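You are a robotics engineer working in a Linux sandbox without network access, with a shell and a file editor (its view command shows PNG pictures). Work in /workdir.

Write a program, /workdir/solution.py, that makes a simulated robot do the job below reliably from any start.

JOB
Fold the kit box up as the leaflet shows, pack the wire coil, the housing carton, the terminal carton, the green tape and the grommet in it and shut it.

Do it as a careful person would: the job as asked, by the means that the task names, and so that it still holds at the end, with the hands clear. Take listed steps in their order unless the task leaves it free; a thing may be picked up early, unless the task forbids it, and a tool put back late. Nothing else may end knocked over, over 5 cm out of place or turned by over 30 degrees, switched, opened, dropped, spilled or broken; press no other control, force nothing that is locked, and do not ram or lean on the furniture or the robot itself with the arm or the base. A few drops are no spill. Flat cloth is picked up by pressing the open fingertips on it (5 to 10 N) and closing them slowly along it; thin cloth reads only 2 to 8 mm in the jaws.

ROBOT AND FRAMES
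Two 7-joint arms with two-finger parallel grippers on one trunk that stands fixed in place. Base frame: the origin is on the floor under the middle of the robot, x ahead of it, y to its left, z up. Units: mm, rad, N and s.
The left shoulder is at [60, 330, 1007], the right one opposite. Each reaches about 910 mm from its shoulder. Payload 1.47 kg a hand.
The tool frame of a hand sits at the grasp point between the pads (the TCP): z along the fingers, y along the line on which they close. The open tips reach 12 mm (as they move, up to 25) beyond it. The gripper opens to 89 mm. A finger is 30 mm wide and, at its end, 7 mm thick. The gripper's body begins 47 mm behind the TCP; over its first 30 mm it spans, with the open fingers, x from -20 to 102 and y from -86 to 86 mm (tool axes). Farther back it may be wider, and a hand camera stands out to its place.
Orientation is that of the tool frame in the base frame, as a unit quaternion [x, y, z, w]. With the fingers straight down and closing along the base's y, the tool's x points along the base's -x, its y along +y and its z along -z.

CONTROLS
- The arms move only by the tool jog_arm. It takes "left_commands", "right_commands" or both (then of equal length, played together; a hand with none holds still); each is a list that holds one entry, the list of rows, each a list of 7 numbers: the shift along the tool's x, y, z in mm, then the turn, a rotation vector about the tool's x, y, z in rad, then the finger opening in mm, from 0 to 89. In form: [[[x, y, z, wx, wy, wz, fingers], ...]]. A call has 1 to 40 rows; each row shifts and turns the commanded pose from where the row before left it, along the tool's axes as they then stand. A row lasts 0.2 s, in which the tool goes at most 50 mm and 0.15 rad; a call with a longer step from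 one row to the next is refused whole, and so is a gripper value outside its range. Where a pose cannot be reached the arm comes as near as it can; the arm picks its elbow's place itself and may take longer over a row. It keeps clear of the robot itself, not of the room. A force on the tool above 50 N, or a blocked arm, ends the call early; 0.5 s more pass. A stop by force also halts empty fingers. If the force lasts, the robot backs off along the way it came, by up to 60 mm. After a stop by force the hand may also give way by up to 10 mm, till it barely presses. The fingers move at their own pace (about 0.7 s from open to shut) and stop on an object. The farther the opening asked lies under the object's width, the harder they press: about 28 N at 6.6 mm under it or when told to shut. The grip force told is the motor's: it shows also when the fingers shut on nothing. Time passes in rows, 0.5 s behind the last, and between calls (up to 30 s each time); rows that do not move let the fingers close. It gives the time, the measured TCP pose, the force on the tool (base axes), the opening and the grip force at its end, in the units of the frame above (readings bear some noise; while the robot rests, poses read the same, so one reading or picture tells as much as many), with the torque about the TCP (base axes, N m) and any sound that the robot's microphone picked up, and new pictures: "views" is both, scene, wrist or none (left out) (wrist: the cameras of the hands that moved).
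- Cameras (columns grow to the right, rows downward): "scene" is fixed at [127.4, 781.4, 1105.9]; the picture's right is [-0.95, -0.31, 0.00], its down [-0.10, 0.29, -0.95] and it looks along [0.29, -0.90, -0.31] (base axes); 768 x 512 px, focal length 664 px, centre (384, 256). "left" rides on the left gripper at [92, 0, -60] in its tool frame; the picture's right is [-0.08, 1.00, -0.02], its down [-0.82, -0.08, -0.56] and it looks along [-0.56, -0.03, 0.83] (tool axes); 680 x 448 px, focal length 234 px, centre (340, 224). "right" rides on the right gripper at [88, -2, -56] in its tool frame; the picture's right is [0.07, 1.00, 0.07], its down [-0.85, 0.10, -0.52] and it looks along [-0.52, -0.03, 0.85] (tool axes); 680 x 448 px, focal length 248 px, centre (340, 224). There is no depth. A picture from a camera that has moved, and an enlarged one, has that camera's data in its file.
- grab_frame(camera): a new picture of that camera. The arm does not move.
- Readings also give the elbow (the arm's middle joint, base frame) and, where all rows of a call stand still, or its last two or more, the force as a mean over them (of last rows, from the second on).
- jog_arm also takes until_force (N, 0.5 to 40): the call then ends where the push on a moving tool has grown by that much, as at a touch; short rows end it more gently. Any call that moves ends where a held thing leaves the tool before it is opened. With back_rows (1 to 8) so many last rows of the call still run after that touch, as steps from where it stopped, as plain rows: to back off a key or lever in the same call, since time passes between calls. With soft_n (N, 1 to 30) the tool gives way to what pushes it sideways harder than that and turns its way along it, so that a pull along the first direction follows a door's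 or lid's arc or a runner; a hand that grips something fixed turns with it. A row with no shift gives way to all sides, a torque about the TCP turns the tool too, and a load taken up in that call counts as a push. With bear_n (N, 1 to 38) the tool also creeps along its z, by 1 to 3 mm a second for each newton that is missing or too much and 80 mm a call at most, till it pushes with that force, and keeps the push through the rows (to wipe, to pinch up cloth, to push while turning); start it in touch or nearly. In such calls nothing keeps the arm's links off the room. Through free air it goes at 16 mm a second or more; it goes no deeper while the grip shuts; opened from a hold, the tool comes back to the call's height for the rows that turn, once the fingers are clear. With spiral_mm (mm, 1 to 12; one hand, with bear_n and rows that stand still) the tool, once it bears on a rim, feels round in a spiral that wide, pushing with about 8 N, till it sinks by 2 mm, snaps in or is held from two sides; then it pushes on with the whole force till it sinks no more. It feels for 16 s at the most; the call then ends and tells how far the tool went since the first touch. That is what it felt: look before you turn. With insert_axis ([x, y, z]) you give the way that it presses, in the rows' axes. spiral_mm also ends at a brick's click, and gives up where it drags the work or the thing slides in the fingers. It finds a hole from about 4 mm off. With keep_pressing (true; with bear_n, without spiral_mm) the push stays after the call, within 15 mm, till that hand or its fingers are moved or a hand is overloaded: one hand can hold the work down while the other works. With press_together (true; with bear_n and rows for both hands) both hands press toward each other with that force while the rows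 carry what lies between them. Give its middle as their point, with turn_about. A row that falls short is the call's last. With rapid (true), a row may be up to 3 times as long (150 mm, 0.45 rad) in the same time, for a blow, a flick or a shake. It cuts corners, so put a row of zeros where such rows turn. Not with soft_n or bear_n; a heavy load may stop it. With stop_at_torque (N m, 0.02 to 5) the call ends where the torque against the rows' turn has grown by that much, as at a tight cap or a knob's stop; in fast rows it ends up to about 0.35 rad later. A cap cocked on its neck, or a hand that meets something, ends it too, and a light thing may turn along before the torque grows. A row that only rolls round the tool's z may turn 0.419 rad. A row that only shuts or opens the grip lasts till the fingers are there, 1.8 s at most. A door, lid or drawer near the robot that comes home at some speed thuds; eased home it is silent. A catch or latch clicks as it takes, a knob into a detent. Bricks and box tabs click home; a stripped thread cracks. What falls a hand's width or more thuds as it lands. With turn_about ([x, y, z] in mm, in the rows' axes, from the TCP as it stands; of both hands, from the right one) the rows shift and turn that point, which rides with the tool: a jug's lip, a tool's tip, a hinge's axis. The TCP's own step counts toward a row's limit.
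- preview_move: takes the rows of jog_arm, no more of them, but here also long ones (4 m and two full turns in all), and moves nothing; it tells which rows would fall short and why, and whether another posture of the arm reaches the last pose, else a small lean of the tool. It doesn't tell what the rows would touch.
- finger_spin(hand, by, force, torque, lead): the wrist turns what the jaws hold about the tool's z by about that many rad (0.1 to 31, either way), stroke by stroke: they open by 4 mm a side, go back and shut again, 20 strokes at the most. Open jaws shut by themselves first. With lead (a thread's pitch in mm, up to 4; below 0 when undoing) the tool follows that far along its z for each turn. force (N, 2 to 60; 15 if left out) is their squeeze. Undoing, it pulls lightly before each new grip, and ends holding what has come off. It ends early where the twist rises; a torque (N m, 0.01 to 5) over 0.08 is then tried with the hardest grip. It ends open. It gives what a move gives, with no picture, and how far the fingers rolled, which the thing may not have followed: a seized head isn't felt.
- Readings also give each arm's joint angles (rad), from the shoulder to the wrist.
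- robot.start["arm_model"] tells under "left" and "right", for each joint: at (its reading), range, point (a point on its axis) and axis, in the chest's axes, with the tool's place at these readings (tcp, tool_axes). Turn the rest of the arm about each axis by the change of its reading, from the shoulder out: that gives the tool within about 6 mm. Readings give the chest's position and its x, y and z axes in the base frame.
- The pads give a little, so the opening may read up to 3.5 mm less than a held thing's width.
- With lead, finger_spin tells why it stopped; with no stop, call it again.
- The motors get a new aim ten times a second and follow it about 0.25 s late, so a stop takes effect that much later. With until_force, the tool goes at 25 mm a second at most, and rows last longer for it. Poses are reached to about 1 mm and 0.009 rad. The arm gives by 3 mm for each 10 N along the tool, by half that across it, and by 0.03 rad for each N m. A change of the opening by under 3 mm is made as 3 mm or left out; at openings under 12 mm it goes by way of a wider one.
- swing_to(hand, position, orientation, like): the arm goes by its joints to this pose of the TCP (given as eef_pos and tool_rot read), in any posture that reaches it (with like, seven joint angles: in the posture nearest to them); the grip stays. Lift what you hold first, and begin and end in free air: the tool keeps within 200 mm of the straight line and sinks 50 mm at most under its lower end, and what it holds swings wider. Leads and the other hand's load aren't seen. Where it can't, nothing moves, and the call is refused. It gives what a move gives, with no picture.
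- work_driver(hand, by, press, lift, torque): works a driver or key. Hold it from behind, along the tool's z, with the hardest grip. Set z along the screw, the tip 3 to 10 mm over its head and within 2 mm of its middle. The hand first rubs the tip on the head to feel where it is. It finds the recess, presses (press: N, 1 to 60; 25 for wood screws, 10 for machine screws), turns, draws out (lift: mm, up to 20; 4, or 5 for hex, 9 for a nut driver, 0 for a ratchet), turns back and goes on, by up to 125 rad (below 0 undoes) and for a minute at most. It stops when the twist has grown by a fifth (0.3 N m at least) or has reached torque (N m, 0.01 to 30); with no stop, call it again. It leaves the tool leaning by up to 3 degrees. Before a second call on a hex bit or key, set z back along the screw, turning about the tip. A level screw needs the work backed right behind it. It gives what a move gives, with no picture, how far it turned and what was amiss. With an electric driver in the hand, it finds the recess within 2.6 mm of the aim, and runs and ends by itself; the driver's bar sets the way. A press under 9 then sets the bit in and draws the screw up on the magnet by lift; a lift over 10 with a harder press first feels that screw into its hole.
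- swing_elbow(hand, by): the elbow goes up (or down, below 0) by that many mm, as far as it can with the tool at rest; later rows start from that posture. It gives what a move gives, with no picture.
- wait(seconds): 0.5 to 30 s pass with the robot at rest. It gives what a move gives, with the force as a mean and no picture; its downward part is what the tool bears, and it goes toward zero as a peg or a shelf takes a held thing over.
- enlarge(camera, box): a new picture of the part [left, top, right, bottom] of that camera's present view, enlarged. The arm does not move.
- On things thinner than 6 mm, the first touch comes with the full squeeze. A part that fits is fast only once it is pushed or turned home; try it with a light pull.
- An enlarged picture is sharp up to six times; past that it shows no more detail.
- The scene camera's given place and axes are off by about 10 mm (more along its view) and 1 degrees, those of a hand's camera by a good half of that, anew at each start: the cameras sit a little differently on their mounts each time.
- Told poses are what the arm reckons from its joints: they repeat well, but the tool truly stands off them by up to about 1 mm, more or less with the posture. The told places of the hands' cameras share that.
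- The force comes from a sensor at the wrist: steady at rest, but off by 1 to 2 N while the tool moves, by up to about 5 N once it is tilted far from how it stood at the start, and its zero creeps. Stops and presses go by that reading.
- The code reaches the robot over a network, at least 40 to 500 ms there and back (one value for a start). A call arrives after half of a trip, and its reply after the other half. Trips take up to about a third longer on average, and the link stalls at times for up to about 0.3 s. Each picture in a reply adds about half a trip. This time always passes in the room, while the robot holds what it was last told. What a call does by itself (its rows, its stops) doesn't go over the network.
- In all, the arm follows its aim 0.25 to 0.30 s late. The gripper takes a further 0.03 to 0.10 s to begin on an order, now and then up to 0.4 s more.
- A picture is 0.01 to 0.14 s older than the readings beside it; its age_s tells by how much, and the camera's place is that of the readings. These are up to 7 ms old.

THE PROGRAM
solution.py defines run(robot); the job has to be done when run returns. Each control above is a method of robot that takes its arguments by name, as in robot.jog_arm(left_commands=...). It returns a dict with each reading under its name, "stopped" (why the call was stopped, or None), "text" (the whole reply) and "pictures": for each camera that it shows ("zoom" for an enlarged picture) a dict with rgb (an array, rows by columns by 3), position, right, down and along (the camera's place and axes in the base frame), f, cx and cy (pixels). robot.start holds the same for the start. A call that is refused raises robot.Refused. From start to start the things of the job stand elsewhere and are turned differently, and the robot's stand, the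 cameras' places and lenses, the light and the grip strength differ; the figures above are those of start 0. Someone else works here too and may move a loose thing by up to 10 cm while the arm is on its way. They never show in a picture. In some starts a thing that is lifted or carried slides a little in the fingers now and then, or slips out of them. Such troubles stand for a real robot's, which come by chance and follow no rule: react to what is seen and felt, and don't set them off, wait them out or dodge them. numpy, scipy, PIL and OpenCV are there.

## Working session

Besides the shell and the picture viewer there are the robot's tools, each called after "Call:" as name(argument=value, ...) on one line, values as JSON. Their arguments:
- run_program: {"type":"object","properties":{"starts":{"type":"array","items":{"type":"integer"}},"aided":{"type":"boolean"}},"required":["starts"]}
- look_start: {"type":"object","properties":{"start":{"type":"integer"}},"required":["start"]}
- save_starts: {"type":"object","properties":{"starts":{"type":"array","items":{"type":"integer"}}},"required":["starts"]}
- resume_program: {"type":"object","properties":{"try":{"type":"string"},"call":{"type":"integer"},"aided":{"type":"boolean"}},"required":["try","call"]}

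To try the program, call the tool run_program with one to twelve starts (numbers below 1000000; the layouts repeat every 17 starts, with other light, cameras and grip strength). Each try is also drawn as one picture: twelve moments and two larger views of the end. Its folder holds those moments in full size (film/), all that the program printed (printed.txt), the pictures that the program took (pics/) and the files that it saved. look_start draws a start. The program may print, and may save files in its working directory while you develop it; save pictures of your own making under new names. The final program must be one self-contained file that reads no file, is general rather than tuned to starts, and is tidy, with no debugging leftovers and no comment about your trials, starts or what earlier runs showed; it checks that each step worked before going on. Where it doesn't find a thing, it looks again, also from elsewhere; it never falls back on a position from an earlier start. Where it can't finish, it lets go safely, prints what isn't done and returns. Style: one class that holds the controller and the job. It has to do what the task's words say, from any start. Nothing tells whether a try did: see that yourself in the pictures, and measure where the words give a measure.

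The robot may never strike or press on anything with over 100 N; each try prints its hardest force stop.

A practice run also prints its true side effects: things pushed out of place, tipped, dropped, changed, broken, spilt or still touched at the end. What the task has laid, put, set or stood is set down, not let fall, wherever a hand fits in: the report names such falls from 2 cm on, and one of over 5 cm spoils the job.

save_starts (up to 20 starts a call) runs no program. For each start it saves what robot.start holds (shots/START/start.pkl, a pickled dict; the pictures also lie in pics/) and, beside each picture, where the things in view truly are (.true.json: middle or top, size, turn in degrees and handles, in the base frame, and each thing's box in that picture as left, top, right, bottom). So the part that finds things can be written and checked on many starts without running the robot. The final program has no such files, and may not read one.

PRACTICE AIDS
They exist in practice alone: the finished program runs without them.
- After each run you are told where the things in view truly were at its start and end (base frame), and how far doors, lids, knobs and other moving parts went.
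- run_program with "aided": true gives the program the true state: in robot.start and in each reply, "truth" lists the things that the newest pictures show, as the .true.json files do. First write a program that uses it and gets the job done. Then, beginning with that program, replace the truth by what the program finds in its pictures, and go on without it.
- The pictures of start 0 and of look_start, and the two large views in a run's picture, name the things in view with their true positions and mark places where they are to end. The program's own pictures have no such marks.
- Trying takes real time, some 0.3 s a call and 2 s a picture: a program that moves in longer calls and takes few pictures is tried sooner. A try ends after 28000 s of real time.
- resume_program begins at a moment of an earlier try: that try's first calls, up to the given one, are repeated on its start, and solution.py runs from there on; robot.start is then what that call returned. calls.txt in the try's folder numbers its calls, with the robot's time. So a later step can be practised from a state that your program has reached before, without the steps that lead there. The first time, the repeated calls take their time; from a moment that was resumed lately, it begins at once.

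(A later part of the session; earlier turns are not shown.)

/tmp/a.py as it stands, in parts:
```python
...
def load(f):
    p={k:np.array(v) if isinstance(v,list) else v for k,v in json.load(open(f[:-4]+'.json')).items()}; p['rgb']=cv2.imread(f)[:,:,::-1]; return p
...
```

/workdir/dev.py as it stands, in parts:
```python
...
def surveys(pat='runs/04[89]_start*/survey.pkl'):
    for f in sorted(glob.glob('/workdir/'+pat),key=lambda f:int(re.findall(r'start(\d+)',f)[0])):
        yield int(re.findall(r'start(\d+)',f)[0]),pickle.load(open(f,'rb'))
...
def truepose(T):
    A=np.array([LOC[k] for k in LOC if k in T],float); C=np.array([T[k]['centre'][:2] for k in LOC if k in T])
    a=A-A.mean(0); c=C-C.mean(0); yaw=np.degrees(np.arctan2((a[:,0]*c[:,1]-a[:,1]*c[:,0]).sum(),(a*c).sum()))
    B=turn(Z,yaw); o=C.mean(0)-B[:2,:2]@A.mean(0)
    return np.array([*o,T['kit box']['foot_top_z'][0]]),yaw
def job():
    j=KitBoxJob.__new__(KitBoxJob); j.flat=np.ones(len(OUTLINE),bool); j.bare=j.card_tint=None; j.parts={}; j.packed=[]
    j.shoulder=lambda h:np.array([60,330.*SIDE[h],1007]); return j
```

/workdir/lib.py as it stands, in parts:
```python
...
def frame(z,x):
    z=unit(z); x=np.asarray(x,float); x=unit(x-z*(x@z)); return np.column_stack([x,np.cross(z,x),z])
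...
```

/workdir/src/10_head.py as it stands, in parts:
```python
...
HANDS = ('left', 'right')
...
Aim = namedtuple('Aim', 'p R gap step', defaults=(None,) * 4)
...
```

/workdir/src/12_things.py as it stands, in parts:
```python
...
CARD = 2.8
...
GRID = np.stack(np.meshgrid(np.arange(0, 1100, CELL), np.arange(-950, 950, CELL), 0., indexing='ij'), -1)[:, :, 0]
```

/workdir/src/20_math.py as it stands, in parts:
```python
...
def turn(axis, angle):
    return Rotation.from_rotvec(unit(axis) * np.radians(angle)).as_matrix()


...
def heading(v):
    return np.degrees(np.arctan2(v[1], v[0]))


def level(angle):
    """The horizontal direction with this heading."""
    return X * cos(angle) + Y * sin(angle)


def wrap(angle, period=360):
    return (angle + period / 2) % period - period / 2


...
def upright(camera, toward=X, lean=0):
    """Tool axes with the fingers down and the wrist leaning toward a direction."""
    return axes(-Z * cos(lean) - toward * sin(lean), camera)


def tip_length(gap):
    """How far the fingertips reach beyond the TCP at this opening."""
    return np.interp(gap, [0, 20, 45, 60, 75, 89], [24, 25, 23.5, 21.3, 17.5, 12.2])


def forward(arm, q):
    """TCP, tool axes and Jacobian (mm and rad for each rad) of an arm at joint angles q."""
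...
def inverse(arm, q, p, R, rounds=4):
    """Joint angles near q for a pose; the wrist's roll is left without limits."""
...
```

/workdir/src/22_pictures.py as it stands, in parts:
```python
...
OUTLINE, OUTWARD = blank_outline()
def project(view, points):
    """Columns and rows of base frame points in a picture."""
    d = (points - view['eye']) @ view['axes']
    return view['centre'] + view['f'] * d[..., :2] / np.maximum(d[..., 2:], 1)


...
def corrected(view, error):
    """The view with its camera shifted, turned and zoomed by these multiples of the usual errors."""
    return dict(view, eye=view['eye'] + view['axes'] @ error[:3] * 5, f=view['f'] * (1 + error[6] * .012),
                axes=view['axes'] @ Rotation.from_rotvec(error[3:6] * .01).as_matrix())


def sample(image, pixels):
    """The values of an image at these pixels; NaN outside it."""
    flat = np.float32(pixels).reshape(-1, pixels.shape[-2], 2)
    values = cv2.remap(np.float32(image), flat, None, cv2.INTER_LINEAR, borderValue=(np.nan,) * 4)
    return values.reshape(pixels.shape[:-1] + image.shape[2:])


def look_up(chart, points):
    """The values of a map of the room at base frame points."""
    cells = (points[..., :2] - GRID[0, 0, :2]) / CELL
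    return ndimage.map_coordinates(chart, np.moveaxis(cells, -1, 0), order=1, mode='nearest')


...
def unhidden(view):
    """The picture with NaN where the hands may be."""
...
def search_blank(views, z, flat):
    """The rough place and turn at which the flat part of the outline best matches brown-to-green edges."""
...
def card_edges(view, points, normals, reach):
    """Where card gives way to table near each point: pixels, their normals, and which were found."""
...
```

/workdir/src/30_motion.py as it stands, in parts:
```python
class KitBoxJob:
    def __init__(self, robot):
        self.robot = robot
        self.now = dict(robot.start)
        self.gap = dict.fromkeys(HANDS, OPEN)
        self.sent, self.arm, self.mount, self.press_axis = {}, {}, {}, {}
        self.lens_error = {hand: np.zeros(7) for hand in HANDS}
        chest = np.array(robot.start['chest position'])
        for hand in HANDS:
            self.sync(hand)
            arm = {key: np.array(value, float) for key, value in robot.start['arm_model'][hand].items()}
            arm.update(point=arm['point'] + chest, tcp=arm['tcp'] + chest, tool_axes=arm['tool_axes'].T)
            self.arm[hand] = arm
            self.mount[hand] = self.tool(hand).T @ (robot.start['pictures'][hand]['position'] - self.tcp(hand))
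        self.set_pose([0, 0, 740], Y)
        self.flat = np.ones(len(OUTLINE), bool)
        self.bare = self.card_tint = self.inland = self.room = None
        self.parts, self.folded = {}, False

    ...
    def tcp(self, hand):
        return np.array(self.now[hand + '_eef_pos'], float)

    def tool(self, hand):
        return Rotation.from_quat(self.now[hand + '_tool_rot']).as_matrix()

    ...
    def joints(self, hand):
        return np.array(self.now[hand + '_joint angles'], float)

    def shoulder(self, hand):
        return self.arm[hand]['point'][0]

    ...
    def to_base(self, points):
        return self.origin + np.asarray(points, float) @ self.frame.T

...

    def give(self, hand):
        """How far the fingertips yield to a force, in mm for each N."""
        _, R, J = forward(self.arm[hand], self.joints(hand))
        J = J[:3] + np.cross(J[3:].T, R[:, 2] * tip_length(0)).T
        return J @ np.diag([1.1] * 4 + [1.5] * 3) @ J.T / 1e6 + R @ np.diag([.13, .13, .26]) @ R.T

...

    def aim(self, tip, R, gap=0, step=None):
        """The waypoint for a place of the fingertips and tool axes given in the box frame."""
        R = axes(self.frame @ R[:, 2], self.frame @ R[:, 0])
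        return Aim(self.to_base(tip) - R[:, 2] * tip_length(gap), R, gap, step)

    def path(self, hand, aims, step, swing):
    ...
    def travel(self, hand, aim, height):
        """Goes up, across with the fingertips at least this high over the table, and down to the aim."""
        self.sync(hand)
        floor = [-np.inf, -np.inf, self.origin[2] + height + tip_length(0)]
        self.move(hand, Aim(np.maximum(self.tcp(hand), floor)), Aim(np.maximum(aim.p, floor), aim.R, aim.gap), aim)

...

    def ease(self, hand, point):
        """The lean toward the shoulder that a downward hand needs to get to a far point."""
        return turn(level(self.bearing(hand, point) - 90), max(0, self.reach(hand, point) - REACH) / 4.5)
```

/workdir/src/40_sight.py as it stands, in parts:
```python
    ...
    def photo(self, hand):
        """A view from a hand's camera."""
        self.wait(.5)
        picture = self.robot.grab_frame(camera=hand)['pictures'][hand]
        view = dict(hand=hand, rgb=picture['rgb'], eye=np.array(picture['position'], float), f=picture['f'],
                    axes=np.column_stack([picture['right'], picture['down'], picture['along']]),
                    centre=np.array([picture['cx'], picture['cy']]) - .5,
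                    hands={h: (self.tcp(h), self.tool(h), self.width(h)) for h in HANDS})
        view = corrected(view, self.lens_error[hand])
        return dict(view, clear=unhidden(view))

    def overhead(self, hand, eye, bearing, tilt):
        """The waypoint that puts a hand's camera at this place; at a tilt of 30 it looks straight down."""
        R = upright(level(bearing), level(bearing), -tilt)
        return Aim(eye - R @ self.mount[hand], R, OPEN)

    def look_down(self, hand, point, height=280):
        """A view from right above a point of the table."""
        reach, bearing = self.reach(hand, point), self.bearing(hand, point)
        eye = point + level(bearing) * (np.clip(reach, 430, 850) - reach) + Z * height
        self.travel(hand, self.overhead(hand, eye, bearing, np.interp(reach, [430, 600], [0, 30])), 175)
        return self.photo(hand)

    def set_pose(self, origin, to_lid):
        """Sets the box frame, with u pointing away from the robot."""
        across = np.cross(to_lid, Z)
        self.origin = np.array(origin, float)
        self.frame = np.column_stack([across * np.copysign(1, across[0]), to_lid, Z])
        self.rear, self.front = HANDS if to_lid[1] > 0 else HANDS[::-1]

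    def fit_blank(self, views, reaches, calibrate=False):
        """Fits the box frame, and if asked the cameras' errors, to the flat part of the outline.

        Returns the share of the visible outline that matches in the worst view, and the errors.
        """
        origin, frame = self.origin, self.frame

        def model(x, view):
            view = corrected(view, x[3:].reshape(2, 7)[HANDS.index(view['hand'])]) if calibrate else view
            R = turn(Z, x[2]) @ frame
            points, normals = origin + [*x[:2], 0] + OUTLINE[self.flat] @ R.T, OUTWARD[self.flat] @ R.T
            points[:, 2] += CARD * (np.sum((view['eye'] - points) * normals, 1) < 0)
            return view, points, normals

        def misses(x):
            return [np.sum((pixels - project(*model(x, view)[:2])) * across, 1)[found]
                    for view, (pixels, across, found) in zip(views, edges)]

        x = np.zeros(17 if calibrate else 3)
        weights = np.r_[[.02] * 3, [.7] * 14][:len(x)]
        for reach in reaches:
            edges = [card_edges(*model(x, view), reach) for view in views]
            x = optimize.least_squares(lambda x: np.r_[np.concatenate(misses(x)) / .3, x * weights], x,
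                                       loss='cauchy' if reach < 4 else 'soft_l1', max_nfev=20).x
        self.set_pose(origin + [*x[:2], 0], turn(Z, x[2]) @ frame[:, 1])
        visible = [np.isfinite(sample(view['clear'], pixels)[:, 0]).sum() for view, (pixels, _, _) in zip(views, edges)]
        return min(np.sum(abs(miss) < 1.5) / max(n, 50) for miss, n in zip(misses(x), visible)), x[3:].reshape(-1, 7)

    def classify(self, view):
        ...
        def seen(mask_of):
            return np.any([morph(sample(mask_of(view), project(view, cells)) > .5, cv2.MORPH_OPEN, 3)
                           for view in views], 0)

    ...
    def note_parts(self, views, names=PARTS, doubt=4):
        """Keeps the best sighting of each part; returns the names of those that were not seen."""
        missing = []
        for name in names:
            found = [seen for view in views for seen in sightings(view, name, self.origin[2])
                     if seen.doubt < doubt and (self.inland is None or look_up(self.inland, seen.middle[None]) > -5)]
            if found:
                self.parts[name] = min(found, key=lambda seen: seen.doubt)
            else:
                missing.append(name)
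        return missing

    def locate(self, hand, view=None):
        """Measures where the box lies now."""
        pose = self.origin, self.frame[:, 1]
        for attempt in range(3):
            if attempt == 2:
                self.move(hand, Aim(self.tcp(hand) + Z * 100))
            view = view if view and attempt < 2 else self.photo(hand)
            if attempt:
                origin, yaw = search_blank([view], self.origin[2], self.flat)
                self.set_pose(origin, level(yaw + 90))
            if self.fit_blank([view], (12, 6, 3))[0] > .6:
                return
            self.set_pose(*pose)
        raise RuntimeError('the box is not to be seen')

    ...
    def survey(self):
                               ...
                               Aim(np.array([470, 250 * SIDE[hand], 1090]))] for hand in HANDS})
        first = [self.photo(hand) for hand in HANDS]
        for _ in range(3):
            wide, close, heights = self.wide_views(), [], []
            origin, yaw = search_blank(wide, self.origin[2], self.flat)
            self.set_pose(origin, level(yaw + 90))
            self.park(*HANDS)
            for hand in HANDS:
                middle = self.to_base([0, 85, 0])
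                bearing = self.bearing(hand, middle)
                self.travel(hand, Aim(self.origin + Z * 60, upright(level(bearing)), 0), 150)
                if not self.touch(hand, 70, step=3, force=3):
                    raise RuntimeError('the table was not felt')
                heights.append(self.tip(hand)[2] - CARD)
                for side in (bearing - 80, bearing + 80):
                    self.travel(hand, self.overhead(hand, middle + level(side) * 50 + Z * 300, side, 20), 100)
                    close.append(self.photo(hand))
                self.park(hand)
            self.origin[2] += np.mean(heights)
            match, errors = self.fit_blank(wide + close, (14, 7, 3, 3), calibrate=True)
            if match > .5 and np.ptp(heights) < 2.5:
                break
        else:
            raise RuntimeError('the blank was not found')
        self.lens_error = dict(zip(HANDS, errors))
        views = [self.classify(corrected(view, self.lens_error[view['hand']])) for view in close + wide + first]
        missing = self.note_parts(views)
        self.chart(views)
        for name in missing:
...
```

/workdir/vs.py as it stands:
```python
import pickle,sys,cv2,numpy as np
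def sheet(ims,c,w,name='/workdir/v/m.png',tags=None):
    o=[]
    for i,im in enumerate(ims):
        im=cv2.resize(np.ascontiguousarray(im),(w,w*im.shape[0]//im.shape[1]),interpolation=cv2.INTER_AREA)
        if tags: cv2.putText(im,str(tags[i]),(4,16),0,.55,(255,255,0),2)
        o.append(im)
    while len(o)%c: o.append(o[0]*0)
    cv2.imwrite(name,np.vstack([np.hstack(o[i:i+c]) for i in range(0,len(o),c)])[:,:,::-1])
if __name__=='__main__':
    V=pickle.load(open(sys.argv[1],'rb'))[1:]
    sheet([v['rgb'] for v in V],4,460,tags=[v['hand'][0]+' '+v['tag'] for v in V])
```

```bash
cd /workdir && for r in 031 032 033 037; do echo == $r; cat runs/${r}_start6/printed.txt | cut -c1-170 | head -48; done; python3 -c "
import pickle,numpy as np
st=pickle.load(open('shots/0/start.pkl','rb')); 
for k,v in st['arm_model']['left'].items(): print(k,np.round(v,2).tolist())"
```

```text
== 031
long way round right
push t18 [-157.    -4.7    1.8] [-16.7  -1.9   4.5] g0.0 
SHORT right [-7.8  0.2 -2.4] []
== 032
long way round right
push t17 [-158.5   -5.4    1.6] [-9.  -0.   2.7] g49.7 
push t18 [-158.3   -5.6    1.5] [-13.6   0.2   4. ] g49.7 
lifted t19 [-156.8   -5.9    3.3] [-10.3  -1.5  -0.2] g50.0 LS 3
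lifted t20 [-156.4   -6.2    4.6] [-10.4  -2.1  -0.4] g50.0 LS 6
lifted t20 [-155.    -5.3    4.9] [-11.5  -1.6  -0.1] g50.0 
lifted t21 [-156.2   -4.2    4.8] [-9.4 -1.5 -1.1] g49.3 
lifted t22 [-155.4   -4.3   10.2] [-9.2 -1.1 -2.7] g49.7 LS 13
lifted t23 [-154.3   -4.1   14.7] [-10.6  -1.3  -2.2] g49.3 LS 18
lifted t24 [-153.    -4.    18.1] [-10.4  -1.8  -1.4] g49.3 LS 22
lifted t25 [-150.9   -3.7   22.2] [-10.8  -1.4  -0.4] g49.7 LS 28
lifted t25 [-149.    -4.    25.1] [-12.3  -0.9   1.6] g49.7 LS 31
lifted t26 [-146.    -2.7   29.4] [-13.6  -0.9   4. ] g49.7 LS 38
lifted t27 [-141.6   -1.3   33.6] [-12.9   0.9   6.1] g50.4 LS 45
over t30 [-71.5 -18.1  23.9] [-12.8  -4.4  19.4] g0.0 lbe -17 lfe -17 LS 144 box [ 6. -4.  2.] -8.0 0
free t42 lbe -23 lfe -23 LS 90 box [ 7. -4.  2.] -8.0 0
push t56 [154.2  -2.3  12.1] [ 0.5 -0.2  2.7] g50.4 LS 85
push t57 [147.8  -2.4  10.6] [0.3 0.1 0.3] g50.0 
SHORT right [ 2.7 -0.4  3.5] []
== 033
long way round right
push t17 [-158.6   -5.3    1.7] [-8.1  0.4  2.1] g49.7 
push t18 [-156.4   -6.1    1.6] [-13.1  -0.5   3.9] g50.0 
lifted t21 [-141.5   -2.4   32.7] [-12.7   0.2   4.8] g50.0 LS 42 box [4. 1. 2.] -10.0 0
over t24 [-74.4  -2.4  26.6] [-21.2  -6.2  17.7] g0.0 lbe -4 lfe -4 LS 137 box [ 7. -2.  2.] -9.0 0
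free t36 lbe -1 lfe -1 LS 98 box [ 6. -1.  2.] -9.0 0
push t50 [159.5  28.3   2. ] [11.2  0.3  5.7] g50.4 LS 82
lifted t52 [142.9  25.2  36.7] [10.3  0.6  3.9] g50.4 RS 47
over t56 [76.2 -4.3 28.4] [ 6.5 -0.8 11.6] g0.0 rbe -8 rfe -8 RS 139 box [-3. -2.  2.] -9.0 0
free t68 RS 85 box [-3. -2.  2.] -9.0 0
ear t83 [ 57.8 -59.9  21.8] [-0.  -0.6  0. ] g0.0 rfe 153 RS 82
ear free t89 rfe 86
ear t95 [-57.1 -60.4  21.1] [0.5 0.2 0.6] g0.0 LS 43
ear free t100 
push t107 [   1.9 -220.1    1.4] [-0.8 -9.   3.1] g50.0 
lifted t108 [   2.5 -219.9    4. ] [ -0.1 -10.1   0.5] g50.0 
lifted t109 [   2.2 -219.5    5.3] [ 0.1 -9.8  0.2] g50.0 FW 2
lifted t110 [   1.  -217.8    5.3] [ 0.  -9.8  0.4] g49.7 
lifted t110 [   0.7 -218.8    5.1] [ 0.6 -9.4  0.2] g50.0 
lifted t111 [   0.2 -217.8   12.8] [  0.7 -10.1   1.3] g50.0 FW 4 in 4 top 4
lifted t112 [  -0.  -216.5   18. ] [ -0.4 -11.4   1.6] g50.0 in 6 top 6
lifted t113 [   0.2 -215.    22.6] [ -0.2 -11.9   2.1] g50.0 in 8 top 9
lifted t114 [   0.3 -213.2   26.7] [  0.5 -12.8   3.1] g50.0 in 11 top 11
lifted t115 [   0.3 -210.    29.8] [  0.5 -12.4   3.8] g50.0 FW 1 in 15 top 18
lifted t116 [   0.2 -205.6   34.4] [ -0.5 -11.7   5.8] g50.4 in 19 top 24
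lifted t116 [  -0.  -199.8   37.6] [-1.1 -9.1  5.6] g50.4 in 28
lifted t117 [   0.4 -193.9   40.3] [ 0.1 -6.2  3.7] g50.4 in 35 top 25
p t122 [   1.8 -200.9   21.6] [ 0.4 -7.1  4.6] g0.0 in 29 top 19
p t124 [   1.8 -170.2   45.4] [-0.1 -3.4  1.7] g0.0 FW 11 in 48 top 27
p t126 [   1.1 -139.4   69.3] [ 0.3 -2.9  1.2] g0.0 FW 40 in 45
p t128 [  0.8 -94.2  79.5] [ 0.3 -1.5  1.3] g0.0 FW 77 in 36 top 21
p t129 [  0.6 -63.4  68.3] [ 0.8 -2.7  3.1] g0.0 FW 95 in 43 rfe 132 RS 80 top 27
open t131 [  0.7 -91.4  69.1] [-0.5  1.1  4.4] g59.8 FW 92 in 47 rfe 99
a t133 [  0.7 -88.   57.8] [-0.2 -1.2  3.6] g59.8 in 45 rfe 107
s t134 [  0.8 -83.2  52.2] [-0.9 -1.4  3.7] g57.0 FW 94 in 49 rfe 118 top 32
s t135 [  1.  -78.6  48.6] [-3.1  0.5 12. ] g56.0 in 52 top 35
s t137 [  1.3 -74.9  46.6] [-7.8  3.4 22.2] g55.6 in 56 top 33
s t138 [  0.9 -72.5  44.9] [-11.3   6.5  33.6] g53.9 in 61 RS 82 top 32
== 037
pinch t148 [ -0.7 -93.5  13.9] [-0.2 -0.   0.3] g9.4 FW 90 in 91 LS 89 rbe -42 rfe 90 RS 90 top 90
ear t158 [57.3 60.6 21.7] [-0.6  0.6 -0.5] g0.0 rbe 155
ear free t163 rbe 87
ear t169 [-56.1  60.8  22. ] [ 0.7  0.5 -0.3] g0.0 lbe 153
ear free t174 lbe 86
tilt t180 [  0.1 -96.7  30.4] [-0.1 -0.  -0.3] g9.1 lid -2 box [ 0. -3. 40.] -8.0 14
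{'name': 'kit box lid flap', 'centre': [538.0, 220.0, 845.0], 'handles': [[540.0, 233.0, 847.0]], 'moves': 'turns', 'axis': [0.99, -0.13, 0.0], 'pivot': [536.0, 199.0, 84
down t183 [  0.9 304.3  95.7] [-0.2  0.8 -0.9] g0.0 lid 14 flap 2 box [-0. -0.  4.] -8.0 1
up t186 [  0.3  70.3 214.6] [-0.3  0.8  0.3] g0.0 lid 12
free t192 [  0.4 351.2 166.3] [-0.1  0.3  0.1] g0.0 lfe 90 lid -1
Traceback (most recent call last):
  File "solution.py", line 283, in run
    be=b.live['kit box back wall']['now']
       ~~~~~~^^^^^^^^^^^^^^^^^^^^^
KeyError: 'kit box back wall'
at [0.64, -0.15, 0.07, 1.86, 0.01, 1.43, -2.44]
range [[-3.05, 3.05], [-2.02, 2.06], [-3.05, 3.05], [-0.05, 3.16], [-3.05, 3.05], [-1.66, 3.11], [-3.05, 3.05]]
point [[60.0, 330.0, 0.0], [60.0, 330.0, 0.0], [25.6, 355.5, 289.9], [65.1, 321.8, 297.5], [331.3, 94.5, 325.5], [331.3, 94.5, 325.5], [389.2, 45.4, 228.4]]
axis [[0.0, 0.0, -1.0], [0.6, 0.8, 0.0], [0.12, -0.09, -0.99], [0.65, 0.76, 0.01], [-0.75, 0.64, 0.14], [0.65, 0.76, 0.0], [0.0, -0.0, 1.0]]Traceback (most recent call last):
  File "<string>", line 4, in <module>
    for k,v in st['arm_model']['left'].items(): print(k,np.round(v,2).tolist())
                                                        ~~~~~~~~^^^^^
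    return _wrapfunc(a, 'round', decimals=decimals, out=out)
    return _wrapit(obj, method, *args, **kwds)
    result = getattr(arr, method)(*args, **kwds)
numpy._core._exceptions._UFuncOutputCastingError: Cannot cast ufunc 'multiply' output from dtype('float64') to dtype('bool') with casting rule 'same_kind'
```

```bash
cd /workdir && sed -n '/^def run/,$p' runs/036_start6/solution.py; cat runs/034_start6/printed.txt | cut -c1-150; sed -n '/^def run/,$p' runs/046_start6/solution.py; cat runs/046_start6/printed.txt | cut -c1-150; python3 -c "
import pickle,numpy as np
st=pickle.load(open('shots/0/start.pkl','rb')); print(st['arm_model']['left'].keys(), st['arm_model']['left']['tcp'])"
```

```text
def run(robot):
    b=X(robot); b.look(F); b.setup(); b.g[K]=50; b.g[F]=33
    Rt=lambda t:LEAN([0,-1,0],t,[1,0,0])
    ey=lambda t:np.array([0,np.cos(np.radians(t)),np.sin(np.radians(t))])
    S=lambda v,z,g,t:b.P(np.array([0,v,z])+ey(t)*g/2,Rt(t),g)
    known=set(b.st)
    def extra(r): print({k:v for k,v in r.items() if k not in known})
    b.mv(F,S(-99,8,36,0),(None,)); b.show('low',F)
    extra(b.mv(F,*[S(-98,7,g,0) for g in (28,22,16,8,0)],(None,),(None,),views='none')); b.show('g',F); print(b.st['text'])
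    extra(b.mv(F,S(-110,14,30,0),(None,),S(-110,62,30,0))); b.show('open',F)
    b.mv(F,S(-93,62,0,0),(None,))
    for z in (54,51,48,45,42):
        extra(b.mv(F,S(-93,z,0,0),(None,))); b.show('press',F)
    b.mv(F,S(-93,70,0,0),(None,)); b.show('up',F)
long way round right
push -4.2 t18 [-156.8   -6.3    1.7] [-12.2   0.3   3.5] g49.7 
over t22 [-72.8  -2.5  28.3] [-26.3  -5.6  22. ] g0.0 lbe -8 lfe -8 LS 140 box [ 3. -0.  2.] -9.0 0
held t33 [-71.9  -1.3  27.3] [-24.   -3.4  19.4] g0.0 lbe -13 lfe -13 box [4. 1. 2.] -9.0 0
free t35 lbe -0 lfe -0 LS 106 box [4. 1. 2.] -9.0 0
push -2.2 t50 [159.1  27.9   2.2] [15.7  1.3  4.4] g50.4 LS 81
over t55 [74.6 25.9 27.5] [13.  -1.2 21.5] g0.0 rbe -18 rfe -18 RS 145
held t65 [68.8 25.9 18.2] [10.5  0.9 10.9] g0.0 rbe -75 rfe -75 RS 160
free t66 rbe -42 rfe -42 RS 111
ear t83 [ 59.2 -60.9  22.5] [-0.4 -0.1  0.5] g0.0 rfe 156 RS 88
ear free t89 rfe 89
ear t94 [-56.8 -61.1  22.7] [ 0.7 -0.4  0.3] g0.0 lfe 152
ear free t99 lfe 85
push -0.5 t106 [   3.1 -220.     1.5] [-0.7 -8.8  3.9] g50.0 
p t108 [   1.2 -218.3   13.3] [ 1.1 -5.4  0.3] g49.7 FW 5 in 3 top 3
p t109 [   1.1 -214.9   27.5] [ 0.9 -5.4  0.4] g50.0 FW 9 in 6 top 7
p t110 [   0.8 -208.5   40.9] [ 1.4 -7.7  2. ] g49.7 FW 12 in 12 top 13
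p t112 [   1.2 -196.2   53.8] [-0.5 -5.5  2.6] g50.0 in 15 top 30
p t113 [   1.  -178.5   64.2] [ 0.8 -3.3  1.4] g50.0 top 48
p t114 [   0.3 -158.9   70.8] [ 0.2 -2.8  1.3] g24.8 FW 21 top 59
p t115 [   0.6 -137.9   82.1] [ 0.3 -2.2  0.8] g0.0 FW 36 in 11 top 62
p t116 [   0.8 -114.5   85.7] [-0.5 -2.   1.9] g0.0 FW 52 top 64
p t118 [  0.4 -91.   82.7] [-0.1 -1.3  2.1] g0.0 FW 68 top 66
p t119 [  0.7 -76.9  74.6] [-0.1 -0.9  2.8] g0.0 FW 76 lfe 90 top 71
p t120 [  0.6 -71.7  67.3] [-0.3  0.4  4.6] g0.0 FW 79 lfe 96 top 76
turn t121 [  1.5 -70.1  66.7] [ 1.5 -0.6  2.6] g0.0 FW 82 lfe 98 LS 83
open t124 [ -1.2 -92.5  66.8] [1.2 0.7 3. ] g59.8 in 9 lfe 90
a t125 [ -0.4 -88.7  55.5] [ 0.8 -0.1  2.2] g59.8 FW 84 lfe 92 top 73
s t127 [ -0.2 -83.3  52. ] [-0.  -0.4  2.6] g57.0 FW 88 lfe 97 LS 86
s t128 [  0.1 -80.6  45.1] [-0.9 -0.3  3.2] g54.2 in 11 LS 88 rfe 91 top 81
s t129 [  0.3 -79.   38.1] [-1.6  0.4  3.7] g52.1 LS 90 top 91
s t130 [  0.8 -79.8  31.4] [-1.4  1.   6.7] g48.6 in 17 lfe 94 RS 90 top 96
s t131 [  1.4 -81.5  25.4] [-0.1  0.8  5. ] g42.3 in 33 lfe 91
s t133 [  1.3 -84.3  20.5] [1.8 1.  0. ] g33.2 in 50 lfe 90
s t135 [  1.5 -87.5  18.4] [-1.4  3.4  6.4] g25.9 in 62
s t136 [  1.6 -87.8  19.3] [1.3 7.8 2.5] g25.2 
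sq t137 [  1.6 -87.7  19.7] [-1.7  9.6  8.1] g25.5 FW 90 in 71 top 90
open t139 [ -0.5 -92.9  71.1] [ 0.5 -0.1  0.3] g30.1 FW 58 in 40 lfe 85 LS 84 rfe 89 top 62
def run(robot):
    b=X(robot); b.setup(); b.g[K]=0; b.g[F]=0
    b.B=rot(Z,-7.7); b.O=np.array([492,-119.6,741.3])
    b.mv(K,(b.W(0,400,220),))
    wing(b,-1,33,top=155,T=42,r=29,s=301); wing(b,1,32,top=155,T=65,r=31,s=296); flap(b,32); raise2(b); lid_rest(b); shut(b)
grip t198 [-115.2  267.7  113.2] [0.1 0.4 0.3] g2.8 FW 90 in 91 lfe 90 LS 89 rfe 90 RS 90 top 90
tw t202 [-65.2 258.2 130.1] [-0.9  1.7  1.9] g3.1 lw 134 lid 6
[-0.39, -0.19, 0.23]
tw145 t203 [-61.6 260.2 127.4] [-1.7  2.6  1.4] g3.1 lw 143 lid 3 flap -18 box [ 2. -1.  3.] -8.0 0
[-0.31, -0.7, -0.11] [143.1]
tw150 t204 [-60.5 261.4 125.7] [-3.5  4.7  2.4] g3.1 lw 148 flap -31 box [ 2. -1.  3.] -8.0 1
[-0.28, -0.68, -0.39] [147.7]
tw155 t204 [-58.6 263.9 125.1] [-3.7  6.8  5.3] g3.5 lid 5 flap -33 box [ 2. -2.  6.] -8.0 3
[-0.51, -1.37, -1.08] [148.1]
rel t219 [-77.5 276.9 224.2] [ 0.2  0.9 -0.1] g24.1 lw 88 lid -1 flap -17 box [-1.  0.  4.] -7.0 1
grip t224 [119.  266.3 106.4] [-0.3 -0.6  0. ] g2.8  box [-0.  1.  4.] -7.0 1
tw t232 [ 66.4 255.8 125.8] [-0.8  1.6  1.7] g3.1 lid 4 rw 134 box [-1. -1.  3.] -7.0 1
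[-0.27, 0.32, -0.24]
tw145 t233 [ 63.5 257.7 122. ] [0.7 2.5 2.2] g3.1 rw 144 box [ 0. -0.  3.] -7.0 1
[-0.12, 0.3, -0.22] [144.3]
tw150 t234 [ 62.1 261.3 118.4] [1.8 3.1 3. ] g3.5  box [ 0. -0.  3.] -8.0 1
[-0.09, 1.12, 0.71] [144.6]
tw155 t234 [ 62.  265.5 115.7] [4.  3.9 4.5] g5.2 lid 7 box [ 1. -0.  7.] -8.0 3
[-0.13, 1.65, 1.78] [143.1]
rel t250 [ 79.2 239.7 222.4] [ 0.3  1.  -0.9] g24.1 lid -1 rw 85 box [-0.  1.  4.] -7.0 1
grip t256 [  1.7 308.8 133.6] [-0.3  0.5  0.3] g3.1 flap -0 box [ 0. -0.  4.] -7.0 1
[ 0.4  0.5 -0.6  2.   1.2  1.5 -0.9]
down t262 [  1.  319.1  23.9] [ 1.9  1.3 -1.2] g3.1 flap 136 box [-1.  0.  4.] -7.0 1
[ 1.4  1.  -0.9  1.8 -0.   1.1  0.5] [-0.05, 0.01, 0.58]
rel t273 [  1.8 301.2 165.4] [-0.4  1.  -0.9] g24.1 flap 80 box [ 0. -0.  4.] -8.0 1
tilt t279 [  0.7 -97.8  20.2] [ 0.  -0.3 -0.5] g9.1 lbe 86 box [ 1. -4. 35.] -8.0 16
down t282 [  2.  286.4  85. ] [-0.3  1.  -0.5] g0.0 lid 1 box [ 1. -0.  4.] -8.0 1
up t284 [  2.3 109.8 210.6] [-0.5  1.1  0. ] g0.0 lid 8 box [ 0. -0.  5.] -8.0 1
free t290 [  1.8 346.  103.7] [ 0.1  0.5 -0.1] g0.0 lid -1 box [ 0. -0.  4.] -7.0 1
hold t296 [ -0.8 -99.5  53.3] [-1.1 -1.  15.9] g0.0 
28 t300 [  1.8  38.3 191. ] [0.3 1.6 0.5] g0.0 lid 24
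l44 t302 [  2.1   3.3 169.7] [0.4 1.1 0.8] g0.0 lid 39
l52 t302 [  1.9 -13.  155. ] [-0.7  1.6  0.4] g0.0 lid 47 rw 88
l60 t304 [  2.  -25.5 138.9] [0.3 1.3 1. ] g0.0 lid 56
l68 t304 [  2.4 -36.3 120.3] [-0.4  1.   1. ] g0.0 lid 65
l74 t306 [  3.1 -41.9 106.6] [0.8 2.7 2.4] g0.0 lid 71 flap 94
l80 t307 [  1.5 -47.9  90.7] [-0.2  0.2  0. ] g0.0 lid 79 flap 100
l85 t308 [  2.7 -49.8  79.2] [-0.7  2.5  3.2] g0.0 lid 84 flap 102
rel t310 flap 93
l88 t311 [  2.6 -51.8  70.9] [0.2 0.3 1. ] g0.0 lid 88
l92 t312 [  2.  -52.1  59.6] [0.3 1.5 1.3] g0.0 lid 92 flap 88
up t314 
end t320 
{'name': 'kit box lid', 'centre': [493.0, -113.0, 790.0], 'moves': 'turns', 'axis': [0.99, -0.13, 0.0], 'pivot': [505.0, -22.0, 794.0], 'now': 92.2, '
l t322 [  4.5 -53.6  59.4] [-1.6  2.5 10.8] g0.0  box [3. 1. 2.] -8.0 0
end t335 
dict_keys(['at', 'range', 'point', 'axis', 'slides', 'tcp', 'tool_axes']) [389.1, 45.7, 78.6]
```

```bash
cd /workdir
python3 - <<'E'
import re
def sub(f,a,b):
    s=open(f).read(); assert s.count(a)==1,(f,a,s.count(a)); open(f,'w').write(s.replace(a,b))
sub('src/22_pictures.py','''    """The view with its camera shifted, turned and zoomed by these multiples of the usual errors."""
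    return dict(view, eye=view['eye'] + view['axes'] @ error[:3] * 5, f=view['f'] * (1 + error[6] * .012),
                axes=view['axes'] @ Rotation.from_rotvec(error[3:6] * .01).as_matrix())
''','''    """The view under these errors of the camera's mount, its lens and the joints, in multiples of the usual."""
    sag = view['jacobian'] @ error[7:] * .002
    by_arm, by_mount = Rotation.from_rotvec([sag[3:], error[3:6] * .01]).as_matrix()
    return dict(view, eye=view['eye'] + sag[:3] + view['axes'] @ error[:3] * 5, f=view['f'] * (1 + error[6] * .012),
                axes=by_arm @ view['axes'] @ by_mount)
''')
sub('src/30_motion.py','np.zeros(7) for','np.zeros(14) for')
sub('src/30_motion.py','''        self.bare = self.card_tint = self.inland = self.room = None
''','''        self.inland = self.room = np.full(GRID.shape[:2], 1000.)
        self.bare = self.card_tint = None
''')
sub('src/40_sight.py','''        view = dict(hand=hand, rgb=picture['rgb'], eye=np.array(picture['position'], float), f=picture['f'],
''','''        eye = np.array(picture['position'], float)
        view = dict(hand=hand, rgb=picture['rgb'], eye=eye, f=picture['f'], jacobian=self.jacobian(hand, eye),
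''')
sub('src/30_motion.py','''    def give(self, hand):
        """How far the fingertips yield to a force, in mm for each N."""
        _, R, J = forward(self.arm[hand], self.joints(hand))
        J = J[:3] + np.cross(J[3:].T, R[:, 2] * tip_length(0)).T
''','''    def jacobian(self, hand, point):
        """How a point that rides on the hand shifts and turns with each joint."""
        J = forward(self.arm[hand], self.joints(hand))[2]
        return np.vstack([J[:3] + np.cross(J[3:].T, point - self.tcp(hand)).T, J[3:]])

    def give(self, hand):
        """How far the fingertips yield to a force, in mm for each N."""
        R = self.tool(hand)
        J = self.jacobian(hand, self.tcp(hand) + R[:, 2] * tip_length(0))[:3]
''')
sub('src/30_motion.py','''    def aim(self, tip, R, gap=0, step=None):
        """The waypoint for a place of the fingertips and tool axes given in the box frame."""
        R = axes(self.frame @ R[:, 2], self.frame @ R[:, 0])
        return Aim(self.to_base(tip) - R[:, 2] * tip_length(gap), R, gap, step)
''','''    def aim(self, hand, tip, R=DOWN, gap=0, step=None, load=(0, 0, 0)):
        """The waypoint for fingertips that bear a load at this place with these tool axes, all in the box frame."""
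        tip, R = self.to_base(tip), axes(self.frame @ R[:, 2], self.frame @ R[:, 0])
        R = self.ease(hand, tip - R[:, 2] * 260) @ R
        return Aim(tip - R[:, 2] * tip_length(gap) - self.give(hand) @ self.frame @ load, R, gap, step)
''')
sub('src/20_math.py','''def tip_length(gap):''','''DOWN = upright(U)


def tip_length(gap):''')
sub('src/30_motion.py','''    def ease(self, hand, point):''','''    def within(self, hand, point, nearest, farthest):
        """The point, drawn along its bearing into a range of distances from the shoulder."""
        reach = self.reach(hand, point)
        return point + level(self.bearing(hand, point)) * (np.clip(reach, nearest, farthest) - reach)

    def ease(self, hand, point):''')
sub('src/40_sight.py','''        reach, bearing = self.reach(hand, point), self.bearing(hand, point)
        eye = point + level(bearing) * (np.clip(reach, 430, 850) - reach) + Z * height
        self.travel(hand, self.overhead(hand, eye, bearing, np.interp(reach, [430, 600], [0, 30])), 175)
''','''        eye, tilt = self.within(hand, point, 430, 850) + Z * height, np.interp(self.reach(hand, point), [430, 600], [0, 30])
        self.travel(hand, self.overhead(hand, eye, self.bearing(hand, point), tilt), 175)
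''')
sub('src/40_sight.py','reshape(2, 7)','reshape(2, -1)')
sub('src/40_sight.py','''        x = np.zeros(17 if calibrate else 3)
        weights = np.r_[[.02] * 3, [.7] * 14][:len(x)]
        for reach in reaches:
            edges = [card_edges(*model(x, view), reach) for view in views]
            x = optimize.least_squares(lambda x: np.r_[np.concatenate(misses(x)) / .3, x * weights], x,
                                       loss='cauchy' if reach < 4 else 'soft_l1', max_nfev=20).x
        self.set_pose(origin + [*x[:2], 0], turn(Z, x[2]) @ frame[:, 1])
        visible = [np.isfinite(sample(view['clear'], pixels)[:, 0]).sum() for view, (pixels, _, _) in zip(views, edges)]
        return min(np.sum(abs(miss) < 1.5) / max(n, 50) for miss, n in zip(misses(x), visible)), x[3:].reshape(-1, 7)
''','''        x = np.zeros(31 if calibrate else 3)
        for reach in reaches:
            edges = [card_edges(*model(x, view), reach) for view in views]
            x = optimize.least_squares(lambda x: np.r_[np.concatenate(misses(x)) / .4, x[:3] / 50, x[3:] * 2], x,
                                       loss='cauchy' if reach < 3 else 'soft_l1', max_nfev=15).x
        self.set_pose(origin + [*x[:2], 0], turn(Z, x[2]) @ frame[:, 1])
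        on_table = look_up(self.inland, self.to_base(OUTLINE[self.flat])) > 10
        due = [np.sum(np.isfinite(sample(view['clear'], edge[0])[:, 0]) & on_table) for view, edge in zip(views, edges)]
        return min(np.sum(abs(miss) < 1.5) / max(n, 40) for miss, n in zip(misses(x), due)), x[3:].reshape(2, -1)
''')
sub('src/40_sight.py','(self.inland is None or look_up(self.inland, seen.middle[None]) > -5)]','look_up(self.inland, seen.middle[None]) > -5]')
sub('src/40_sight.py','''                middle = self.to_base([0, 85, 0])
                bearing = self.bearing(hand, middle)
                self.travel(hand, Aim(self.origin + Z * 60, upright(level(bearing)), 0), 150)
''','''                middle = self.within(hand, self.to_base([0, 85, 0]), 450, 620)
                bearing = self.bearing(hand, middle)
                self.travel(hand, Aim(self.within(hand, self.origin, 0, 660) + Z * 60, upright(level(bearing)), 0), 150)
''')
sub('src/40_sight.py','(14, 7, 3, 3), calibrate=True)\n            if match > .5 and','(14, 9, 6, 4, 2), calibrate=True)\n            if match > .4 and')
sub('src/40_sight.py','(12, 6, 3))[0] > .6','(12, 6, 3, 2))[0] > .6')
E
cat > ed.py <<'E'
def sub(f,a,b):
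    f='/workdir/'+f; s=open(f).read(); assert s.count(a)==1,(f,a,s.count(a)); open(f,'w').write(s.replace(a,b))
def method(f,name,new):
    import re
    f='/workdir/'+f; s=open(f).read(); m=re.search(r'^( *)def %s\(.*?(?=^\1def |^\1# -----|^(?=\S)(?!def %s)|\Z)'%(name,name),s,re.S|re.M); assert m,name
    old=m.group(0); tail=old[len(old.rstrip('\n')):]
    open(f,'w').write(s[:m.start()]+(new.strip('\n')+tail if new else '')+s[m.end():])
E
cat > t14.py <<'E'
from dev import *
st=pickle.load(open('shots/0/start.pkl','rb')); ARM={}
for h in HANDS:
    a={k:np.array(v,float) for k,v in st['arm_model'][h].items()}; c=np.array(st['chest position']); a.update(point=a['point']+c,tcp=a['tcp']+c,tool_axes=a['tool_axes'].T); ARM[h]=a
def jac(v):
    h=v['hand']; p,R,_=v['hands'][h]; q=inverse(ARM[h],[-np.radians(heading(p-ARM[h]['point'][0])),.3,0,1.8,0,1.,0] if h=='left' else [np.radians(heading(p-ARM[h]['point'][0])),.3,0,1.8,0,1.,0],p,R,40)
    t,_,J=forward(ARM[h],q); J=J.copy(); J[:3]+=np.cross(J[3:].T,v['eye']-t).T; return J
if __name__=='__main__':
  S={r:pickle.load(open('runs/%s/views.pkl'%r,'rb'))[:8] for r in ('051_start25','051_start18')}
  S.update({s:[v for v in V if v['tag'] in('near','far','cal1','cal2')] for s,V in surveys()})
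  for r,W in S.items():
    T={}
    for v in W: T.update(v['truth']); v['jacobian']=jac(v); v['clear']=unhidden(v)
    o,yaw=truepose(T); j=job(); j.inland=np.full(GRID.shape[:2],1e3)
    p,a=search_blank(W[2:4],740,j.flat); print(r,end=' ')
    for VV in (W[2:],W):
        j.set_pose([*p[:2],o[2]],level(a+90)); t=time.time()
        n,err=j.fit_blank(VV,(14,9,6,4,2),True); print('| %.2f'%n,(j.origin-o)[:2].round(1),'%.2f'%wrap(heading(j.frame[:,1])-90-yaw),'%.1f %.1f'%(abs(err[:,:7]).max(),abs(err[:,7:]).max()),'%.1fs'%(time.time()-t),end=' ')
    print()
E
python3 t14.py
```

```text
051_start25 | 0.75 [ 0.2 -1.4] -0.02 2.2 6.9 0.5s | 0.76 [-0.3 -0.2] -0.04 1.8 6.7 0.6s 
051_start18 | 0.65 [-0.8 -3.6] -0.14 1.9 5.3 0.6s | 0.66 [ 0.3 -1.7] -0.12 1.8 3.3 0.7s 
0 | 0.81 [-0.3 -0.9] 0.03 1.7 0.6 0.5s | 0.81 [-0. -1.] 0.04 1.9 0.9 0.6s 
5 | 0.91 [-1.6 -0.1] -0.01 1.6 4.1 0.5s | 0.91 [-0.6 -0. ] 0.11 1.6 1.6 0.8s 
18 | 0.64 [ 0.5 -3.3] -0.24 2.0 3.6 0.7s | 0.59 [-0.2 -2.9] -0.16 2.3 3.1 0.7s 
19 | 0.85 [-0.5 -1.2] -0.24 1.4 1.0 0.5s | 0.85 [-1.  -1.2] -0.07 1.7 8.3 0.7s 
20 | 0.90 [-0.7  0.6] 0.06 1.9 4.8 0.6s | 0.90 [ 0.7 -1.1] -0.06 1.6 2.0 0.6s 
21 | 0.79 [ 0.3 -1.4] -0.01 2.2 2.4 0.6s | 0.71 [ 0.1 -0.9] 0.06 2.2 2.6 0.7s 
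23 | 0.93 [-1.5 -0.8] -0.06 2.1 1.7 0.6s | 0.91 [-0.9 -0. ] -0.08 2.6 3.6 0.7s 
24 | 0.88 [-0.5 -0.4] 0.16 1.8 1.2 0.6s | 0.88 [-1.1  0. ] 0.21 2.0 3.9 0.7s 
25 | 0.68 [ 1.6 -4.7] -0.45 1.2 9.3 0.6s | 0.64 [ 1.1 -4. ] -0.40 1.1 8.5 0.7s 
27 | 0.92 [-1.3 -1.7] 0.15 2.0 5.7 0.6s | 0.91 [-0.8 -1.3] 0.16 1.9 4.3 0.8s 
28 | 0.90 [-0.2 -0.1] -0.18 1.7 3.2 0.7s | 0.91 [ 0.2 -1.4] -0.15 1.1 2.3 0.7s 
30 | 0.89 [-0.   0.3] -0.15 1.3 1.0 0.6s | 0.89 [0.2 0.2] -0.24 1.2 5.2 0.7s 
32 | 0.85 [-1.2 -0.5] 0.04 1.2 1.7 0.5s | 0.85 [-0.7  0.2] 0.08 1.5 1.8 0.6s 
33 | 0.88 [ 0.5 -0.2] 0.02 3.6 1.6 0.6s | 0.88 [-0.  -0.4] 0.01 3.7 1.2 0.7s 
```

```bash
cd /workdir && cat > t15.py <<'E'
from t14 import *
def fit(j,views,sj,bias=False,pp=False,show=False):
    origin,frame=j.origin.copy(),j.frame
    def model(x,view):
        k=HANDS.index(view['hand']); e=x[3:31].reshape(2,-1)[k].copy(); e[7:]*=sj/.002
        view=corrected(view,e); view['centre']=view['centre']+x[33+2*k:35+2*k]*3*pp
        R=turn(Z,x[2])@frame; P,N=origin+[*x[:2],0]+OUTLINE@R.T,OUTWARD@R.T
        P[:,2]+=CARD*(np.sum((view['eye']-P)*N,1)<0); return view,P,N
    def misses(x): return [(np.sum((px-project(*model(x,v)[:2]))*ac,1)-bias*.3*x[31+HANDS.index(v['hand'])])[ok] for v,(px,ac,ok) in zip(views,E)]
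    x=np.zeros(37)
    for reach in (14,9,6,4,2):
        E=[card_edges(*model(x,v),reach) for v in views]
        x=optimize.least_squares(lambda x:np.r_[np.arcsinh(np.concatenate(misses(x))/.4),x[3:]*2],x,max_nfev=15).x
    if show:
        ims=[]
        for v in views:
            v,P,N=model(x,v); px,ac,ok=card_edges(v,P,N,4); q=project(v,P); im=v['rgb'].copy()
            for a,b,k in zip(q,px,ok): cv2.line(im,tuple(a.astype(int)),tuple((a+(b-a)*15*k).astype(int)),(255,0,0) if k else (0,0,255),1)
            ims.append(im)
        sheet(ims,3,600)
    return x,np.percentile(abs(np.concatenate(misses(x))),75)
S={r:pickle.load(open('runs/%s/views.pkl'%r,'rb'))[:8] for r in ('051_start25','051_start18')}
S.update({s:[v for v in V if v['tag'] in('near','far','cal1','cal2')] for s,V in surveys() if s in (5,18,19,21,25,27,33)})
for r,W in S.items():
    T={}
    for v in W: T.update(v['truth']); v['jacobian']=jac(v); v['clear']=unhidden(v)
    o,yaw=truepose(T); j=job(); j.set_pose(o,level(yaw+90)); print('%-11s'%r,end=' ')
    for sj,b,pp in ((1e-9,0,0),(1e-9,1,1),(.0007,1,1),(.002,1,1)):
        x,res=fit(j,W,sj,b,pp,show=r==25 and sj<1e-6 and pp); print('| %.2f'%res,x[:3].round(1),end=' ')
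        if sj==.0007: print(x[31:].round(1),end=' ')
    print()
E
python3 t15.py
```

```text
051_start25 | 0.71 [-0.3 -0.5  0.2] | 0.63 [-0.1 -0.5  0. ] | 0.35 [0.6 0.4 0. ] [-0.1  0.2  0.3  0.3  0.1  0. ] | 0.28 [0.4 1.1 0.1] 
051_start18 | 0.35 [-0.5  0.5 -0. ] | 0.35 [-0.5  0.5 -0.1] | 0.26 [-0.2 -0.4 -0.1] [-0.5 -0.1  0.2 -0.2  0.2  0. ] | 0.23 [-0.2 -1.  -0.1] 
5           | 0.53 [-0.6 -0.2 -0.2] | 0.51 [-0.6 -0.1 -0.2] | 0.28 [-1.  -0.5 -0. ] [-0.2 -0.5  0.1 -0.  -0.1  0.1] | 0.24 [-1.3 -0.5  0.1] 
18          | 0.36 [-0.5  0.4 -0. ] | 0.34 [-0.5  0.4 -0.1] | 0.27 [-0.  -0.6 -0.1] [-0.3 -0.3  0.  -0.2  0.1 -0.1] | 0.24 [ 0.2 -1.6 -0.2] 
19          | 0.38 [-0.1 -0.1 -0.1] | 0.34 [-0.  -0.1 -0. ] | 0.24 [-0.7 -0.9 -0.2] [-0.6 -0.9 -0.2  0.2  0.   0.1] | 0.23 [-0.8 -1.3 -0.2] 
21          | 0.51 [0.8 0.6 0.1] | 0.44 [0.8 0.5 0.1] | 0.25 [ 0.4 -0.4 -0. ] [-0.6 -0.8 -0.1 -0.   0.4  0.1] | 0.22 [ 0.1 -0.7  0. ] 
25          | 0.71 [-0.3 -0.1  0.6] | 0.51 [-0.5 -1.   0.3] | 0.32 [ 0.7 -0.1  0. ] [ 0.2 -0.3  0.3 -0.6 -0.4  0.1] | 0.24 [2.  1.2 0.2] 
27          | 0.36 [ 0.6 -0.3  0. ] | 0.34 [ 0.5 -0.5  0. ] | 0.28 [-0.4 -0.8  0. ] [-0.5 -1.2  0.1 -0.1  0.2  0.1] | 0.26 [-1.2 -1.3  0. ] 
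33          | 0.27 [ 0.1 -0.3 -0. ] | 0.27 [ 0.1 -0.2 -0. ] | 0.21 [-0.2 -0.8  0. ] [-0.6 -0.6 -0.2 -0.  -0.1  0.1] | 0.20 [ 0.  -1.2 -0. ] 
```

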